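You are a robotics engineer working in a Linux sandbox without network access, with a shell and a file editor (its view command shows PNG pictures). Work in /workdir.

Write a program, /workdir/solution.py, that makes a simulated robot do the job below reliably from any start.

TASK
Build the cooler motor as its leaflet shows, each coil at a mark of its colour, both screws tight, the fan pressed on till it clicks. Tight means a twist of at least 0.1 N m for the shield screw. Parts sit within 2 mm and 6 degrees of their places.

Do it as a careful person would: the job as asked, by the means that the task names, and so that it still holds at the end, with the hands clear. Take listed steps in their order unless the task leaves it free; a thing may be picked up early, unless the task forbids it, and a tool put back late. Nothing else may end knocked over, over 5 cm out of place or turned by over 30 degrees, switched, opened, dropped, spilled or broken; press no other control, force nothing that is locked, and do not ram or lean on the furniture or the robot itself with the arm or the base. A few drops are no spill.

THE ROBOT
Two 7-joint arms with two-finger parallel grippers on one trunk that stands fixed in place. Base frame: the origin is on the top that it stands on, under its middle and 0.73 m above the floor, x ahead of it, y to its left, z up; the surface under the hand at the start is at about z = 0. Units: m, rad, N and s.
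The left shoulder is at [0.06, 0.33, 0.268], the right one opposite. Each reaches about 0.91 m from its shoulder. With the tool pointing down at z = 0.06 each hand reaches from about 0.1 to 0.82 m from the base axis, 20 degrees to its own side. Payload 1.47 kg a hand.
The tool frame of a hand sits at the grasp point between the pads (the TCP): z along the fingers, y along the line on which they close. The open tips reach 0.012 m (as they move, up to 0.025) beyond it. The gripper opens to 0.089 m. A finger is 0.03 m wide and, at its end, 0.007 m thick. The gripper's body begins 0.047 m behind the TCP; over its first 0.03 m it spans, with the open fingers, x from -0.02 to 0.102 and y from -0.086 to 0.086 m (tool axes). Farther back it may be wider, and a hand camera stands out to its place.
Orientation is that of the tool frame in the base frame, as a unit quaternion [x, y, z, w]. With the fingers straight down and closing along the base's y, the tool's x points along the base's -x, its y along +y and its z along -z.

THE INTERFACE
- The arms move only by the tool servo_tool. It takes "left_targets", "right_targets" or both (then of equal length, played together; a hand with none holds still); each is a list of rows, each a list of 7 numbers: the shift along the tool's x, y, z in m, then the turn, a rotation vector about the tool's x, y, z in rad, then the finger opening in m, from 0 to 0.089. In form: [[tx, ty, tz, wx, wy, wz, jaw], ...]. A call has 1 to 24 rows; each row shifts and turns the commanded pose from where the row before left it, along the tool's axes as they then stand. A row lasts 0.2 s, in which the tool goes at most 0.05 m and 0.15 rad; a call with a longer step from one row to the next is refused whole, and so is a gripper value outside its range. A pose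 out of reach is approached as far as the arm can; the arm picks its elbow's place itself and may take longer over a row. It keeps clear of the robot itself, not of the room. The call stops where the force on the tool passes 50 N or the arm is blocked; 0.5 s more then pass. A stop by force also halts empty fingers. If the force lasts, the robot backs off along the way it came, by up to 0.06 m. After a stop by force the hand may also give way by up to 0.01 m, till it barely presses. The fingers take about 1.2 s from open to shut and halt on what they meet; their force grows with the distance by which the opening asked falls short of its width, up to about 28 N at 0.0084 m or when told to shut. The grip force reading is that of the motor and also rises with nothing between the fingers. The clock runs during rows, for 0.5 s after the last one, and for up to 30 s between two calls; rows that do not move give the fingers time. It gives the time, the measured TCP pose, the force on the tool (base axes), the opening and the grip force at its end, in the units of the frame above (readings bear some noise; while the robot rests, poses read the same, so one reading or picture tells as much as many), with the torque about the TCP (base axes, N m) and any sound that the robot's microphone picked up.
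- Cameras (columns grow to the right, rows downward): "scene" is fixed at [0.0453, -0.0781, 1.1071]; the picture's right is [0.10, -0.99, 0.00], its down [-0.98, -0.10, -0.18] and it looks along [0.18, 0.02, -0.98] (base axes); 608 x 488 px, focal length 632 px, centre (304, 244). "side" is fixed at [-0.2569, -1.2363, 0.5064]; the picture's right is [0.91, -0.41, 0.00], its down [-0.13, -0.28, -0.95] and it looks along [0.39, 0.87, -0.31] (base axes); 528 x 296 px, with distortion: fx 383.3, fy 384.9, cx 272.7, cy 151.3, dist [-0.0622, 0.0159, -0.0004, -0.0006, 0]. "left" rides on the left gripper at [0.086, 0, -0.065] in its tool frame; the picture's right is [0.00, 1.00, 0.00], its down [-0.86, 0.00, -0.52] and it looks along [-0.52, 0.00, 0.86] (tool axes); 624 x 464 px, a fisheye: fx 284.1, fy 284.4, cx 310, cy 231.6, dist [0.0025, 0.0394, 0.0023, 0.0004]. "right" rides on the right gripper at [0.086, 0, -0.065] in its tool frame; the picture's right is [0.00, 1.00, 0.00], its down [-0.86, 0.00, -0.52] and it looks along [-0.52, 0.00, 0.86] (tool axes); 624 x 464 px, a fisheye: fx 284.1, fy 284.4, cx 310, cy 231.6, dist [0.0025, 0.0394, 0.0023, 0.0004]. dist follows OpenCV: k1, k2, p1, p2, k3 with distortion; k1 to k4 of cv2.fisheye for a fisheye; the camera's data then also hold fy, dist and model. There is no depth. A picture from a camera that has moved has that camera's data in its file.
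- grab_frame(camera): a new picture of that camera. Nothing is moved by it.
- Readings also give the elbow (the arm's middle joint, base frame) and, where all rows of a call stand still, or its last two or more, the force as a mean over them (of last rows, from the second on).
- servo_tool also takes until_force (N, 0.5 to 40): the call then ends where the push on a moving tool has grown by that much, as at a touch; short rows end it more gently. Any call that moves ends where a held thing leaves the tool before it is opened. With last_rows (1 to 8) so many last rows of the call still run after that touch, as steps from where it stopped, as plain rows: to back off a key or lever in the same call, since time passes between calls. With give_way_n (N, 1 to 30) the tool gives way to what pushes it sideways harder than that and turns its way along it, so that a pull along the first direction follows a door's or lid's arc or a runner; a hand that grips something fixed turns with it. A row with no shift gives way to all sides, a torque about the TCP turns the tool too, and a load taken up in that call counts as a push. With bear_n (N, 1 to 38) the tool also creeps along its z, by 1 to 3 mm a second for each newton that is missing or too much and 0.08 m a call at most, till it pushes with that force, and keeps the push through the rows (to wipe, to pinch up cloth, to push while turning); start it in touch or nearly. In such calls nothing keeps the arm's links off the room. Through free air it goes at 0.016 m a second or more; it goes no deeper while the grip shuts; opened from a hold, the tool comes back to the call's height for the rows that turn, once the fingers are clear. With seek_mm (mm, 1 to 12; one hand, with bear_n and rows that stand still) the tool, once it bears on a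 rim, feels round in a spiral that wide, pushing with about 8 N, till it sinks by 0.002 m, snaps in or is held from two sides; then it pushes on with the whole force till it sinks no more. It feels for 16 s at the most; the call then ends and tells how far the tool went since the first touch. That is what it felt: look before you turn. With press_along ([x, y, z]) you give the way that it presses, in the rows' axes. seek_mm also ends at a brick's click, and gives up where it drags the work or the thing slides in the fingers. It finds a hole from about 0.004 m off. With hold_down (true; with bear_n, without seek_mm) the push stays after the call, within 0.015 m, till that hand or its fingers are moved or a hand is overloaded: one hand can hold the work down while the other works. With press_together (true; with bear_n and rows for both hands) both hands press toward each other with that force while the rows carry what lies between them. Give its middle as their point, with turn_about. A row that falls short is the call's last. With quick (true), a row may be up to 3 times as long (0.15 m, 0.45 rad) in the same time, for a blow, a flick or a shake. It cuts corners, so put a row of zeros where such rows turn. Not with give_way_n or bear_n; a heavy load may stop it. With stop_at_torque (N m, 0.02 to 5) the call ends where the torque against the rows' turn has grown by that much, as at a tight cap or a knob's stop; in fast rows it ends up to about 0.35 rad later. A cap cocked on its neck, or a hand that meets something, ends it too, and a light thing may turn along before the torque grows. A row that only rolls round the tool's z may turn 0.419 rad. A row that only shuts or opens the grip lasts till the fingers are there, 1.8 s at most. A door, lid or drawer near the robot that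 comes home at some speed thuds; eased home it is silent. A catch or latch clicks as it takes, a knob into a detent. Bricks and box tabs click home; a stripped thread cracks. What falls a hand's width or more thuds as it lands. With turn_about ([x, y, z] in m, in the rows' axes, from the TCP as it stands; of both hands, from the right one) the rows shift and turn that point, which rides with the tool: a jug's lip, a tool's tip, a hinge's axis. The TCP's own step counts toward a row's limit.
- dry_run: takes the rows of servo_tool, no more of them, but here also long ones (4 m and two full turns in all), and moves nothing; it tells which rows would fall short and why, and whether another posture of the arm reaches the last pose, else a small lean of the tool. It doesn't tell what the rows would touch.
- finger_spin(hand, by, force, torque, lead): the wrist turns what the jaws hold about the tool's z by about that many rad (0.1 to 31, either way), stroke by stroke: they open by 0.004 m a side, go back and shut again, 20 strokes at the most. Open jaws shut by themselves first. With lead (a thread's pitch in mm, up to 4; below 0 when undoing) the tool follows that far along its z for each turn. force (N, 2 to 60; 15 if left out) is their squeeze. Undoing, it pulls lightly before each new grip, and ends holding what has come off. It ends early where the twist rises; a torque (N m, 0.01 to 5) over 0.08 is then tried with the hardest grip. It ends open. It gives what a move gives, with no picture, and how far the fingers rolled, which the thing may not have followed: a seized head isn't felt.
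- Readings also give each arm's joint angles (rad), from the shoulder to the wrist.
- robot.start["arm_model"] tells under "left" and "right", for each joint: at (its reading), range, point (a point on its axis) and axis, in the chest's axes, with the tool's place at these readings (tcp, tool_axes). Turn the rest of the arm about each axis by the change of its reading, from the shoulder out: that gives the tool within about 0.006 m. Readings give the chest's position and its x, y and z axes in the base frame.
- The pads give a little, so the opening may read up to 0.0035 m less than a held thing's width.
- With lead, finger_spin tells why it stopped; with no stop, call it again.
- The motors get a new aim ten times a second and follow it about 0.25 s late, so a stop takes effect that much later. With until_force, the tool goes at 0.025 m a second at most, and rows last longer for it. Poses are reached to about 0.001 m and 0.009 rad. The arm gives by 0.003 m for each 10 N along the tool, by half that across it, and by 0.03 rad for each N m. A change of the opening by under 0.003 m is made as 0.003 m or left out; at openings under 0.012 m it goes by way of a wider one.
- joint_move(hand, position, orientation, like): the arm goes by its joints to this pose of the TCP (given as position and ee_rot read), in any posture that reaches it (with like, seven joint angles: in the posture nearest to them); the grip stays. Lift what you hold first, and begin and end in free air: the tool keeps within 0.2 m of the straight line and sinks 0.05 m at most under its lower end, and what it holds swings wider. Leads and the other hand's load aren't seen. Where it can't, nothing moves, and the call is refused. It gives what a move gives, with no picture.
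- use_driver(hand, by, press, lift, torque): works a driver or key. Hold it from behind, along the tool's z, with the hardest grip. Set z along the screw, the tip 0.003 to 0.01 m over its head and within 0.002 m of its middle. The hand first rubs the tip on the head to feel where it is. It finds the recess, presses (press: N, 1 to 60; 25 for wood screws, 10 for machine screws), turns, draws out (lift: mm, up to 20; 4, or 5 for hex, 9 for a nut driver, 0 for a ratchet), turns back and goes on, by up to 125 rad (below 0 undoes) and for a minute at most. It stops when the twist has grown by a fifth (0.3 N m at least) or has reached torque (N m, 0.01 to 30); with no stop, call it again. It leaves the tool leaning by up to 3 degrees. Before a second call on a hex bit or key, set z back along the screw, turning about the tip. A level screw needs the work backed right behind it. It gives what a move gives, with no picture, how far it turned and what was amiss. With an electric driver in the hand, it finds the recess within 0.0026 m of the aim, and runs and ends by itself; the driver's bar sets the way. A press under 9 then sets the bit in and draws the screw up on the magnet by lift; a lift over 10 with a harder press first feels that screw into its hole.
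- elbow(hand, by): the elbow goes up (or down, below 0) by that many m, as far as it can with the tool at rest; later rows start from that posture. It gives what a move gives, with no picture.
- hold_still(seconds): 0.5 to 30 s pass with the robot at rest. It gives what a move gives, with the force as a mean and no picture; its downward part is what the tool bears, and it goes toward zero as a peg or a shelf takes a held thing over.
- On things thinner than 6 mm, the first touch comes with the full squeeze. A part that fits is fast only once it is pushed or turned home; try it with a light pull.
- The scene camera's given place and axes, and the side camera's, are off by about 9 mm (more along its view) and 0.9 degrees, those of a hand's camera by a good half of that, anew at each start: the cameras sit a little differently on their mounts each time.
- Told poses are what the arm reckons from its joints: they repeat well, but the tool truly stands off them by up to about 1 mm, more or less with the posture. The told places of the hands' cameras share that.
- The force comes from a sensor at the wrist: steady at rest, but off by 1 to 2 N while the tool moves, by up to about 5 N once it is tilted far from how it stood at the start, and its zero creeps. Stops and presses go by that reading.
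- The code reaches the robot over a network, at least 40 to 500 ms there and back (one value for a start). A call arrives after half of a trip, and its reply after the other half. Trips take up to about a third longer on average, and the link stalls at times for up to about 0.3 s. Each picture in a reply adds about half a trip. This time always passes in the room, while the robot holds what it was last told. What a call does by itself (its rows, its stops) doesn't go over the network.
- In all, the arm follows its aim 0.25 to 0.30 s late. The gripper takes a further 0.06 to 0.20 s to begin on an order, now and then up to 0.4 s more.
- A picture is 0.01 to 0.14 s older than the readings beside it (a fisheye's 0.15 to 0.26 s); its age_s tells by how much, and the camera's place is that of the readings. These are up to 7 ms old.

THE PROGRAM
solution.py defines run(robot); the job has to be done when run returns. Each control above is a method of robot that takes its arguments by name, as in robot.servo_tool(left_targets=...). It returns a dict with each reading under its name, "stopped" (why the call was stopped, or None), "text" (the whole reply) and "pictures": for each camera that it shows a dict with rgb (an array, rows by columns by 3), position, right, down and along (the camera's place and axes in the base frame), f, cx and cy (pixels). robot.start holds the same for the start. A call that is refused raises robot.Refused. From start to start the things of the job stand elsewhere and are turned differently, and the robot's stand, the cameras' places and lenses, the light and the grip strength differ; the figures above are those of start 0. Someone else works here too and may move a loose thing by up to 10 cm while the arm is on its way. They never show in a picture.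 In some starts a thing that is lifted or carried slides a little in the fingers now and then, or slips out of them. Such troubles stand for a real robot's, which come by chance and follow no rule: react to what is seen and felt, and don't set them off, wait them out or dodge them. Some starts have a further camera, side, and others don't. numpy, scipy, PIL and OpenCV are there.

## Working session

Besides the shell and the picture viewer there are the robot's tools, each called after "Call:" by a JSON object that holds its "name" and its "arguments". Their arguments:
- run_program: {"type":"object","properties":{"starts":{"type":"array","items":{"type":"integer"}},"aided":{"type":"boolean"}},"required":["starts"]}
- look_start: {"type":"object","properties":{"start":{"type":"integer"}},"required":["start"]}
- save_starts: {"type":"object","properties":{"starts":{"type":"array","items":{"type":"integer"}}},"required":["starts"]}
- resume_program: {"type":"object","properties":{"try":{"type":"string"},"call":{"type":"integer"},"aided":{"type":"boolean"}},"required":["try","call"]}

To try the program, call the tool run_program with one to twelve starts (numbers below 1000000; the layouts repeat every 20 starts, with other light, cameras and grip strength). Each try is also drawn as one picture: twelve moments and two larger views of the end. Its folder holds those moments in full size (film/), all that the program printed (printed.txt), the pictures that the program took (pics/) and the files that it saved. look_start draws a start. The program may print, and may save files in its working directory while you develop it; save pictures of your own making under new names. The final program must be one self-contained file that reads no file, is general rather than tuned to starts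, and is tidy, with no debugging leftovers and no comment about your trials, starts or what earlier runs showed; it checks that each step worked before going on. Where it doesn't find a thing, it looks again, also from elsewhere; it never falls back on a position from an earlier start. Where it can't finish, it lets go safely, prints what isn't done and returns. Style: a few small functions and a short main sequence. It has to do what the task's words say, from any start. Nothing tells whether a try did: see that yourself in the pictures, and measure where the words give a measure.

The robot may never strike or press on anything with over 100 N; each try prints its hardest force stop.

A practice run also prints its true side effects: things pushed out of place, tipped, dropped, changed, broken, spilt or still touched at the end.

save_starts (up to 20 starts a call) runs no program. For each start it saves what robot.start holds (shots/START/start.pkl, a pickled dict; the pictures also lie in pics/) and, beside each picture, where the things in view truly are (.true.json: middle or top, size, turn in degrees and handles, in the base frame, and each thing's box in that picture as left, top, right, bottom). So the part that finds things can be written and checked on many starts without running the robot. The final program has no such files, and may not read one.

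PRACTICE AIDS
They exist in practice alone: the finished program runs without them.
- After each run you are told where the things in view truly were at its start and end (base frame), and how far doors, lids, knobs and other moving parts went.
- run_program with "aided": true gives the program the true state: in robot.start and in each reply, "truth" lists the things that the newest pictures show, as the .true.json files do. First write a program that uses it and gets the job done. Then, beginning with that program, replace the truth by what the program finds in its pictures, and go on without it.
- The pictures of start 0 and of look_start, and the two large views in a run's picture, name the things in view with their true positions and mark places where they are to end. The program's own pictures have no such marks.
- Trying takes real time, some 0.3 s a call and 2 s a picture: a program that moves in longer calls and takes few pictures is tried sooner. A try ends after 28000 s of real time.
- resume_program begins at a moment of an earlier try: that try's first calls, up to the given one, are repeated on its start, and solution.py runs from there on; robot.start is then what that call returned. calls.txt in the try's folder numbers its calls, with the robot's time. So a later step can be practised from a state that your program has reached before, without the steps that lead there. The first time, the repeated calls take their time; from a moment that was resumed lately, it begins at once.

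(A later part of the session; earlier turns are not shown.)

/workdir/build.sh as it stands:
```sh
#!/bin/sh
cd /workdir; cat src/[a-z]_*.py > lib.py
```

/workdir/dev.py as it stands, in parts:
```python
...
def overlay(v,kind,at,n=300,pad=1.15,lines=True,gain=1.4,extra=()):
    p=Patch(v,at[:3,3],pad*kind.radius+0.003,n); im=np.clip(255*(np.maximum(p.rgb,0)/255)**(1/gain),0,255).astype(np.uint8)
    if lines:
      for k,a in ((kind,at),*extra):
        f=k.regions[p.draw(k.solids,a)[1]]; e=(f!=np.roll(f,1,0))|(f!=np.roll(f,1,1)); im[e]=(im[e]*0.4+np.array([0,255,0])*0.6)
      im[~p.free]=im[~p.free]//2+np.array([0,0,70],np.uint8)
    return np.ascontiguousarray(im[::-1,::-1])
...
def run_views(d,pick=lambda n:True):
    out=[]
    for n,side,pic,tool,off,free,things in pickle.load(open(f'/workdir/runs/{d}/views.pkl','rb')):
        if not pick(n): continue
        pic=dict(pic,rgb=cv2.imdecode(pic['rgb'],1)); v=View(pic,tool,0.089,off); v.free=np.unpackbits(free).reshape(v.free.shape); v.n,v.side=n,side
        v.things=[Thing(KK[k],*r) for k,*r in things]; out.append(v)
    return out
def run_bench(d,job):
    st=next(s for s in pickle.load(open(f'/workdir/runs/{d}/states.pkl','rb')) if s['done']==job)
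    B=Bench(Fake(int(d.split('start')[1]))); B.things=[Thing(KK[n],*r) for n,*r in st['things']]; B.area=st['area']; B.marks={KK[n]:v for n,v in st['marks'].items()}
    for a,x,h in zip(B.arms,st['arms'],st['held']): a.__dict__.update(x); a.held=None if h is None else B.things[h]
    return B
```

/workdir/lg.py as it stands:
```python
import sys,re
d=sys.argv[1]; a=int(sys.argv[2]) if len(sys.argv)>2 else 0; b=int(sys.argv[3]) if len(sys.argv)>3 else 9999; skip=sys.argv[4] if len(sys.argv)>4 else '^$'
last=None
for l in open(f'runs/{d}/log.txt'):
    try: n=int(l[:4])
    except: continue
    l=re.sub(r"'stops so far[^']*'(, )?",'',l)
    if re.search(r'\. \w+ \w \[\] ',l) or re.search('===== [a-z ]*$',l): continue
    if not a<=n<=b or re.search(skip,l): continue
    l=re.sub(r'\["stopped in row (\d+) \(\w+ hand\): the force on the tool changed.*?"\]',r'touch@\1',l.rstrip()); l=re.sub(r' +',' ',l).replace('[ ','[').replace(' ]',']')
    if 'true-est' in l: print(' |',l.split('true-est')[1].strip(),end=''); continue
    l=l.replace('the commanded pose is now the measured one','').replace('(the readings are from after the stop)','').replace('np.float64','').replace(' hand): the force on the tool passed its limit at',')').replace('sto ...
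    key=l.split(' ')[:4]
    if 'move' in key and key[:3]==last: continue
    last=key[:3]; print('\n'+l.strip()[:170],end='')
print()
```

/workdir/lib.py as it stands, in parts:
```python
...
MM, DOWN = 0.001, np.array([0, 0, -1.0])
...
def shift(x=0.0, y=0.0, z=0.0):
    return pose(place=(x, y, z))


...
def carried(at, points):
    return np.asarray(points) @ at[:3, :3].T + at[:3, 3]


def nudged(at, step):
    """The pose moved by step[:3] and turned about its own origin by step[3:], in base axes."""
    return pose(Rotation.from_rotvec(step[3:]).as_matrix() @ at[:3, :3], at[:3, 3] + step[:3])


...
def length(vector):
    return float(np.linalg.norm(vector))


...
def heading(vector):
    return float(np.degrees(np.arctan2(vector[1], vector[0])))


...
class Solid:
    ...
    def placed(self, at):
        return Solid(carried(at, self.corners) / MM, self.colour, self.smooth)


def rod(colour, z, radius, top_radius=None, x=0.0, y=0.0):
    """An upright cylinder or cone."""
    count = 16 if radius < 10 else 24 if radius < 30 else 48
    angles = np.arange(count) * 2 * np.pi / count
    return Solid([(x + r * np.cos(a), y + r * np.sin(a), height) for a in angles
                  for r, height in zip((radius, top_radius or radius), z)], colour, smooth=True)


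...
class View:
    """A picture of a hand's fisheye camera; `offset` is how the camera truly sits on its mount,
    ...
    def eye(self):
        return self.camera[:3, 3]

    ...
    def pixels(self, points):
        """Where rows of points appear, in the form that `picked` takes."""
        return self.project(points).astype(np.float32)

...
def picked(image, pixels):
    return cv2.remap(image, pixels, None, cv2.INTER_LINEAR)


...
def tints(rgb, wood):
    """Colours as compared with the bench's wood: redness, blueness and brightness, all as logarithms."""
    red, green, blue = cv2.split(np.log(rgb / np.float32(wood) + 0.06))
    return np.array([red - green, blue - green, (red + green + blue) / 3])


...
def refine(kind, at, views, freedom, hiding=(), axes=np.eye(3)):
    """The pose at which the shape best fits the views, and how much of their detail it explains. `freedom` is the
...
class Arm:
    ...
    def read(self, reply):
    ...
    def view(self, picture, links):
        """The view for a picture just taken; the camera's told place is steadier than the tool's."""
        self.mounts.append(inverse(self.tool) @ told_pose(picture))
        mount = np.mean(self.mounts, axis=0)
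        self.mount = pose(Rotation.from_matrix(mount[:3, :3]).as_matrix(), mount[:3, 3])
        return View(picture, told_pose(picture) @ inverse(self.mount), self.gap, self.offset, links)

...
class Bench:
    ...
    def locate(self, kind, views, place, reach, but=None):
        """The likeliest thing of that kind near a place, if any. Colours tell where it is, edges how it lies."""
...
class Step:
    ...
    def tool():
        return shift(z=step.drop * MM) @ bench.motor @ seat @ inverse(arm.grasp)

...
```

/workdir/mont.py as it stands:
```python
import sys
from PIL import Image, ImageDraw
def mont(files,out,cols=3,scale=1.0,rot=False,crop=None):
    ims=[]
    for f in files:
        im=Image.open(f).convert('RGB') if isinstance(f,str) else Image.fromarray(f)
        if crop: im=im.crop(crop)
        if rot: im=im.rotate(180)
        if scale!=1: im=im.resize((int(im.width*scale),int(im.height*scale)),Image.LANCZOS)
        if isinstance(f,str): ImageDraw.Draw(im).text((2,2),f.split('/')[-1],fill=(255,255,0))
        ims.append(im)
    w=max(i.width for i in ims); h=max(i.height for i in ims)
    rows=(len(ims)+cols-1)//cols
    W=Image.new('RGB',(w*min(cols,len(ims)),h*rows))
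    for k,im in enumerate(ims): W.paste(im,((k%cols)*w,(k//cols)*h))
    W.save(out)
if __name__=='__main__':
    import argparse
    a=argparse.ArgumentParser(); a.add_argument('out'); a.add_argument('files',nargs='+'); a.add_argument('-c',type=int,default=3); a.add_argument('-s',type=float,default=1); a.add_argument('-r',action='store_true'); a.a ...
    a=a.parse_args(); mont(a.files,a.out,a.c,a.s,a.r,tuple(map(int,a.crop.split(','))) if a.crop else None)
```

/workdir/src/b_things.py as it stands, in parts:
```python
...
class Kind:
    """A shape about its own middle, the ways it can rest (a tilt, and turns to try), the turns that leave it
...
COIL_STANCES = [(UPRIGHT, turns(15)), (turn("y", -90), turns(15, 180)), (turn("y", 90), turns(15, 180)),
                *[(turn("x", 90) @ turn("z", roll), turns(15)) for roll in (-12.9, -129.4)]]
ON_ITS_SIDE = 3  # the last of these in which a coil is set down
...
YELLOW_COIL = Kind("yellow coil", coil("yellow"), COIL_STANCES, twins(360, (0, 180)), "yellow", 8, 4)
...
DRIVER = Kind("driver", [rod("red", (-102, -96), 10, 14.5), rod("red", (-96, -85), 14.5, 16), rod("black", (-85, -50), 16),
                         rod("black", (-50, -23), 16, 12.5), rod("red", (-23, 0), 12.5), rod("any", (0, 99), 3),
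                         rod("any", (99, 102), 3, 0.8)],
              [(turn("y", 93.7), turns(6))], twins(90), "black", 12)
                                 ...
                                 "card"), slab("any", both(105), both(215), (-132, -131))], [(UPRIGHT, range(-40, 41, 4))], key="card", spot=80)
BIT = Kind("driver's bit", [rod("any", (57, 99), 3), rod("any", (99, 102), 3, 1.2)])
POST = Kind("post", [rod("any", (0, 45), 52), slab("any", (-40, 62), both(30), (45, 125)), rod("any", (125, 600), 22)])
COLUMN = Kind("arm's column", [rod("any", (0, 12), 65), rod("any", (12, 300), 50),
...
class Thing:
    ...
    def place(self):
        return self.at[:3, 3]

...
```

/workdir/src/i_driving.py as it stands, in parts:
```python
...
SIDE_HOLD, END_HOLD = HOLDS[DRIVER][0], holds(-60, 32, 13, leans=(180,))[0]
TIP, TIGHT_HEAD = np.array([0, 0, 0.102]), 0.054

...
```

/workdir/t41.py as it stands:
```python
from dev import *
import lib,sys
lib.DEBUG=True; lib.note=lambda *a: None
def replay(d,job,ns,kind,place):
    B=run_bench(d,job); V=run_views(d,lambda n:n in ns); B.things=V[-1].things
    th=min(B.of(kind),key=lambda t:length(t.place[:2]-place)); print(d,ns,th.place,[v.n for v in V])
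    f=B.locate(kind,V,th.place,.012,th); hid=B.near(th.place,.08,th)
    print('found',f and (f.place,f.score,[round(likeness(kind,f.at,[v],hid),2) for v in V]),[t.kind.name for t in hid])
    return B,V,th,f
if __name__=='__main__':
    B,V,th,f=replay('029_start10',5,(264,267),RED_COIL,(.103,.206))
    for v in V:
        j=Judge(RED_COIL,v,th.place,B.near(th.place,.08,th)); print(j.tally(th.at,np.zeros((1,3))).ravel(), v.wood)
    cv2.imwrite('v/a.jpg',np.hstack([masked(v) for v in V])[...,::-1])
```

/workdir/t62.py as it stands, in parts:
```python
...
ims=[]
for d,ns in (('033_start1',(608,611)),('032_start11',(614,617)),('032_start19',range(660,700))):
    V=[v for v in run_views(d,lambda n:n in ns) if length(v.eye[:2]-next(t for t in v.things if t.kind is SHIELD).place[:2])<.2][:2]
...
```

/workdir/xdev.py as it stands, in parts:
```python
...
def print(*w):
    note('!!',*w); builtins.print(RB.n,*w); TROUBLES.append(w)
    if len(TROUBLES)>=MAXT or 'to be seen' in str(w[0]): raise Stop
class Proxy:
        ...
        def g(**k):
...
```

View /workdir/v/a.jpg

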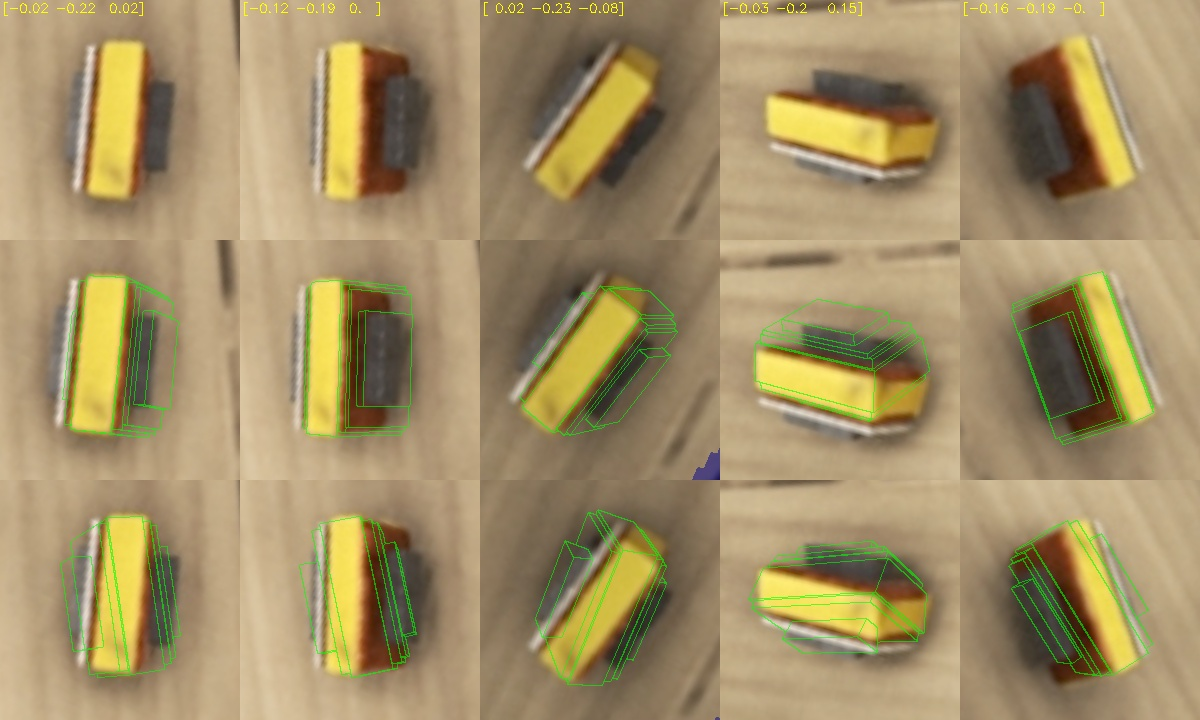

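```bash
cd /workdir; python - <<'E'
def sub(p,a,b):
    s=open(p).read(); assert a in s,(p,a[:50]); open(p,'w').write(s.replace(a,b,1))
p='src/b_things.py'
sub(p,'for roll in (-12.9, -129.4)','for roll in (12.9, -129.4)')
sub(p,'''rod("red", (-23, 0), 12.5), rod("any", (0, 99), 3),
                         rod("any", (99, 102), 3, 0.8)],''','''rod("red", (-23, 0), 12.5), rod("any", (0, 87), 2.6),
                         rod("black", (87, 98.5), 2.7), rod("black", (98.5, 102), 2.7, 0.7)],''')
sub(p,'''BIT = Kind("driver's bit", [rod("any", (57, 99), 3), rod("any", (99, 102), 3, 1.2)])
''','''TIP = np.array([0, 0, 0.102])
BIT = Kind("driver's bit", [solid.placed(shift(*-TIP)) for solid in DRIVER.solids[-3:]])
BIT.radius = 0.012  # only its end is looked at
''')
sub('src/i_driving.py','TIP, TIGHT_HEAD = np.array([0, 0, 0.102]), 0.054','TIGHT_HEAD = 0.054')
E
./build.sh; cat > t60.py <<'E'
from t41 import *
V=run_views('032_start14',lambda n:n in (435,438,440,463,469,446)); B=run_bench('032_start14',10); B.things=[t for t in V[0].things if length(t.place[:2]-(.25,.165))>.01]; V=V[1:]
for vs in [V]+[[v] for v in V]:
    f=B.locate(YELLOW_COIL,vs,np.array([.25,.165,.01]),.012); print('->',f.place,round(heading(f.at[:3,0])),f.at[2].round(2),round(f.score,2))
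    if len(vs)>1: print(refine(YELLOW_COIL,f.at,V,(3,3,3,10,10,5))[0][2])
E
python t60.py | grep -v "^   " 
cat > t64.py <<'E'
# tip fits on gauge views
from dev import *
import re
ims=[]
for d in ('032_start1','032_start11','032_start19','031_start0'):
    ns=sorted({int(m[1])+2 for l in open(f'runs/{d}/log.txt') for m in [re.match(r'\s*(\d+) driver longer',l)] if m})[:4]
    for v in run_views(d,lambda n:n in ns):
        D=next(t for t in v.things if t.kind is DRIVER); b=View(v.picture,v.tool,.029,v.offset); at=D.at; ax=v.tool[:3,:3]
        for k in range(2): at=refine(DRIVER,at,[b],(1.5,1.5,.01,3,3,.01),axes=ax)[0]
        t0=at@shift(*TIP); t=t0
        for k in range(2): t=refine(BIT,t,[b],(1.5,1.5,.01,.3,.3,.01),axes=ax)[0]
        print(d,v.n,(carried(inverse(v.tool),t0[:3,3])*1e3).round(1),((t-t0)[:3,3]@ax*1e3).round(1))
        ims.append(overlay(b,BIT,t,n=180))
ims+=[ims[0]*0]*(-len(ims)%8)
cv2.imwrite('v/a.jpg',np.vstack([np.hstack(ims[i:i+8]) for i in range(0,len(ims),8)])[...,::-1])
E
python t64.py
```

```text
-> [0.251  0.1655 0.0116] -11 [0.22 0.97 0.   0.01] 0.61
[ 0.2351  0.9719 -0.0122  0.0099]
-> [0.2507 0.1654 0.0116] -10 [0.22 0.97 0.   0.01] 0.64
-> [0.2516 0.1655 0.0116] -11 [ 0.22  0.97 -0.    0.01] 0.61
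-> [0.2504 0.1649 0.0116] -10 [0.22 0.97 0.   0.01] 0.58
-> [0.2486 0.1636 0.0116] -11 [ 0.22  0.97 -0.    0.01] 0.57
-> [0.2517 0.1653 0.0116] -10 [ 0.22  0.97 -0.    0.01] 0.56
032_start1 587 [ -6.5   0.7 174.6] [ 2.4  0.2 -0. ]
032_start1 609 [-13.4  -0.6 173.9] [ 2.7  0.3 -0. ]
032_start1 628 [-19.5  -0.6 173.7] [8.3 0.3 0. ]
032_start1 648 [-25.8   0.9 172.7] [7.6 0.5 0. ]
032_start11 611 [ -6.5   3.6 176.2] [ 3.2 -0.2  0. ]
032_start11 632 [ -8.9   0.2 171.8] [2.6 0.3 0. ]
032_start11 653 [-11.4  -0.1 171.5] [2.9 0.  0. ]
032_start11 672 [-11.7   0.9 171.2] [-4.2  0.3 -0. ]
032_start19 672 [ -3.2  -3.3 176.6] [1.8 0.2 0. ]
032_start19 695 [ -8.6  -1.4 174.6] [ 1.7  0.7 -0. ]
032_start19 715 [ -1.8  -1.2 168.1] [ 1.9  0.8 -0. ]
032_start19 738 [ -3.9  -1.7 168.7] [ 1.1  0.5 -0. ]
031_start0 626 [ -3.6  -0.  173.7] [1.5 0.3 0. ]
031_start0 649 [ -9.2  -1.1 172.9] [ 1.7 -0.  -0. ]
031_start0 668 [ -8.7  -1.2 172.3] [1.5 0.1 0. ]
031_start0 690 [-12.5  -1.2 172.6] [ 1.3  0.2 -0. ]
```

View /workdir/v/a.jpg

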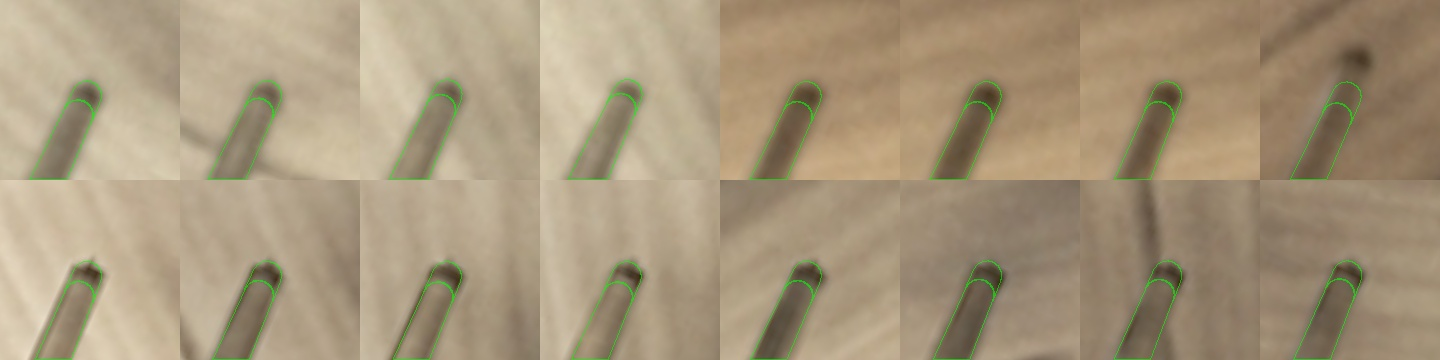

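```bash
cd /workdir; cat > t64.py <<'E'
# tip fits on gauge views
from dev import *
import re
def swung(grasp,x,y):
    """the driver turned between the pads till its tip has moved by x, y"""
    pivot=shift(z=.012); return pivot@nudged(np.eye(4),np.array([0,0,0,-y/.16,x/.16,0]))@inverse(pivot)@grasp
def tip_search(view,grasp):
    xs,ys=np.arange(-.024,.0241,.0005),np.arange(-.006,.0061,.0005)
    tip=carried(grasp,TIP); tips=np.array([[(x,tip[1]+y,tip[2]) for x in xs] for y in ys])
    bright=tints(view.rgb,view.wood)[2]
    def at(dx,dy,dz): return picked(bright,view.pixels(carried(view.tool,tips+np.array([dx,dy,dz])*MM)))
    dark=np.mean([at(0,y,z) for y in (-1,0,1) for z in (-3,-6)],0)
    round_=np.min([np.mean([at(*p) for p in ps],0) for ps in ([(-4,-1.5,0),(-4,1.5,0),(-6,0,0)],[(0,5.5,-4),(0,5.5,-12)],[(0,-5.5,-4),(0,-5.5,-12)])],0)
    s=round_-dark; r,c=np.unravel_index(s.argmax(),s.shape); s2=s.copy(); s2[:,max(c-8,0):c+9]=-1
    return tips[r,c]-tip,s.max(),s2.max()
ims=[]
for d in ('032_start1','032_start11','032_start19','031_start0','033_start1'):
    ns=sorted({int(m[1])+2 for l in open(f'runs/{d}/log.txt') for m in [re.match(r'\s*(\d+) driver longer',l)] if m}); out=[]
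    for v in run_views(d,lambda n:n in ns):
        D=next(t for t in v.things if t.kind is DRIVER); b=View(v.picture,v.tool,.029,v.offset); g=inverse(v.tool)@D.at; ax=v.tool[:3,:3]
        dl,s,s2=tip_search(b,g); g=swung(g,*dl[:2]); t0=v.tool@g@shift(*TIP)
        t=refine(BIT,t0,[b],(1,1,.01,.3,.3,.01),axes=ax)[0]
        out.append(f'{v.n}:{(carried(inverse(v.tool),t[:3,3])*1e3).round(1)[:2]}{((t-t0)[:3,3]@ax*1e3).round(1)[:2]} {s:.2f}/{s2:.2f}'.replace(' ','_').replace('__','_'))
        ims.append(overlay(b,BIT,t,n=110))
    print(d,*out)
ims+=[ims[0]*0]*(-len(ims)%14)
cv2.imwrite('v/a.jpg',np.vstack([np.hstack(ims[i:i+14]) for i in range(0,len(ims),14)])[...,::-1])
E
python t64.py
```

```text
032_start1 587:[-4.1_0.9][-0.1_-0.4]_0.36/0.09 609:[-10.6_-0.2][-0._-0.6]_0.25/0.10 628:[-11.__-0.2][-0.6_-0.7]_0.28/0.10 648:[-18.__1.6][-1._-1.]_0.19/0.09 668:[-18.__1.1][-1.1_-1.1]_0.21/0.09 688:[-17.6__0.4][-0.7_-1.1]_0.22/0.08
032_start11 611:[-3.2_3.5][-0.1_-0.9]_0.26/0.12 632:[-6.2_0.5][-0.2_-0.7]_0.34/0.12 653:[-8.4_-0._][-0.4_-0.4]_0.33/0.14 672:[-8.2_0.4][-0.7_-0._]_0.38/0.33 693:[-8.7_0.4][-0.2_-0.6]_0.28/0.09 716:[-12.1__0._][-0.7_-1.2]_0.29/0.10
032_start19 672:[-1.1_-3._][-1.1_-0.3]_0.82/0.12 695:[-6.8_-0.6][-0.8_-0.7]_0.66/0.19 715:[_0.3_-0.2][-0.5_-1.2]_0.73/0.20 738:[-2.7_-1.1][-0.8_-1.3]_0.83/0.13
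031_start0 626:[-2.__0.3][-1._-1.5]_0.55/0.21 649:[-7.3_-0.8][-0.3_-1.5]_0.55/0.12 668:[-7.2_-0.8][-0.7_-1.3]_0.69/0.25 690:[-11.2_-0.6][-0.7_-1.4]_0.54/0.17
033_start1 587:[-3.5_0.2][-0.5_-0.4]_0.35/0.09 605:[-3.__0.1][-0._-0.6]_0.38/0.24 682:[-3.__0.1][-0._-0.7]_0.32/0.20 758:[-2.7_0._][-0.2_-0.6]_0.36/0.24
```

View /workdir/v/a.jpg

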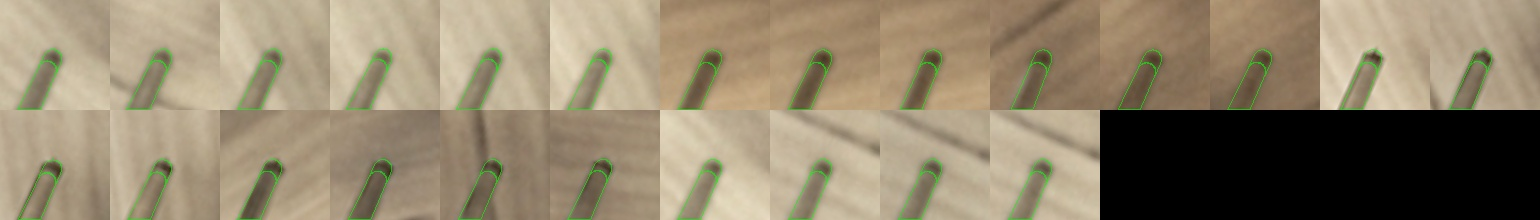

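```bash
cd /workdir
python lg.py 032_start12 524 700 'move|confirm|lies oth' | cut -c1-170 | grep -v "^ |" | head -42 ; python lg.py 032_start15 563 700 'move|confirm|lies oth' | cut -c1-170 | grep -v "^ |"| head -30
```

```text
530 gap 10.4 11.0
534 track shield [0.82 0.82] [-0.1 -1.3 -0.1 -0. 0. -0.2] 0.0 | [0.4 -0.6 0.5] yaw -90.0 -180 tilt 0
534 held screw [-0. -0.6 -1.5 -0.1 -0. -0.] | [0.9 -2.5 -1.2] yaw 78.0 91 tilt 0
537 track shield [0.78 0.78] [-0.1 -0.2 -0.2 -0. -0. 0.1] 0.0 | [0.5 0.7 0.5] yaw -90.0 -180 tilt 0
537 held screw [-0. 0.1 0.9 -0. -0. 0.1] | [1.1 -1.2 -0.5] yaw 77.0 90 tilt 0
541 . servo_tool l touch@18 [-0.2 -0.2 0.3]
541 left 11.9 [0.6 0.2]
542 . servo_tool l touch@9 [-0.2 -0.4 1.]
542 left 4.7 [0.3 0.3]
543 . servo_tool l touch@3 [-0.2 -0.5 0.7]
543 left 4.7 [0.3 0.4]
544 . servo_tool l ['the left tool went since the first touch: [-0.0013, 0.0029, -0.0063]', 'row 8 (left hand): sank; '] [-0.5 -0.8 1.1]
544 seek row 8 (left hand): sank;  [-0.5 3.3 -1.7]
545 left -1.7 [-0.5 3.3]
551 . servo_tool l touch@13 [-0.3 0.1 0.9]
551 proud 0.0
552 ===== job 16 t 1278.4 real 2831 cpu 280 | [-135.4 26.3 36.] yaw 79.0 3 tilt 0 | [-143.4 27.9 43.2] yaw 79.0 68 tilt 0 | [-146.7 24.6 43.2] yaw 79.0 99 tilt 0 | [-144.
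572 gap 10.7 11.0
575 held screw [-0. 0.3 0.3 -0. 0. -0.6] | [-4.5 -54. -76.1] yaw 79.0 41 tilt 0
578 . servo_tool l touch@12 [-0.3 -0.1 0.7] | [-2.2 -52.2 43.2] yaw 79.0 -132 tilt 0 | [-2.8 -51.8 43.2] yaw 79.0 -143 tilt 0
589 gap 10.7 11.0
590 . servo_tool l ['heard: thud', 'row 7 (left hand): the held thing left the tool; '] [-0.2 -0.1 0.]
590 !! the screw slipped out; trying again
599 screw screw 10 [(0.395, 0.049, 0.58)] | [-39.9 -71.5 43.2] yaw 79.0 -115 tilt 0 | [-39.4 -72.9 43.2] yaw 79.0 -139 tilt 0 | [-38.2 -71.2 43.2] yaw 79.0 -26 tilt 0 | [
566 gap 10.8 11.0
569 track shield [0.81 0.81] [0.7 -1.6 0.4 -0. -0. 0.2] 0.0 | [1.2 -1. 0.7] yaw -90.0 0 tilt 0
569 held screw [-0. -0.4 0.5 -0.3 -0. 2.3] | [10.4 135.6 -127.6] yaw 0.0 88 tilt 81
572 track shield [0.75 0.75] [-0.1 0.1 0.8 -0. -0. -0.] 0.0 | [0.6 0.6 0.7] yaw -90.0 0 tilt 0
572 held screw [-0. -0.1 0.3 -0.1 -0. 1.4] | [9.4 59. -111.1] yaw 0.0 89 tilt 81
576 . servo_tool r touch@24 [-0.1 0. 0.9]
576 left 5.2 [-1.7 0.4]
577 . servo_tool r touch@4 [-0.4 0. 0.9]
577 left 5.2 [-1.7 0.5]
578 . servo_tool r ['the right tool went since the first touch: [0.0015, 0.0003, -0.0061]', 'row 8 (right hand): sank; '] [1.1 0.2 1.1]
578 seek row 8 (right hand): sank;  [-0.2 1. -1.]
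579 . servo_tool r touch@1 [0.2 -0.3 1.1]
579 left -1.0 [-0.1 0.9]
585 . servo_tool r touch@12 [0. 0.2 1.1]
585 proud 1.2
586 . servo_tool r touch@5 [-0.1 0.1 1.5]
586 proud 1.2
587 ===== job 16 t 1287.5 real 3044 cpu 319 | [-0.8 -0.3 -0.8] yaw 0.0 60 tilt 81 | [1.7 0.4 -0.8] yaw 0.0 -62 tilt 81 | [1. -0. -0.8] yaw 0.0 8 tilt 81 | [4.6 -12.7 -8.]
608 gap 0.0 6.0
609 !! the fingers did not close on the screw as they should; trying again | [-0.2 -2.4 -0.8] yaw 0.0 48 tilt 81 | [1.1 -1.2 -0.8] yaw 0.0 -65 tilt 81 | [1.8 -0.9 -0.8] y
623 gap 4.8 11.0
624 !! the fingers did not close on the screw as they should; trying again
```

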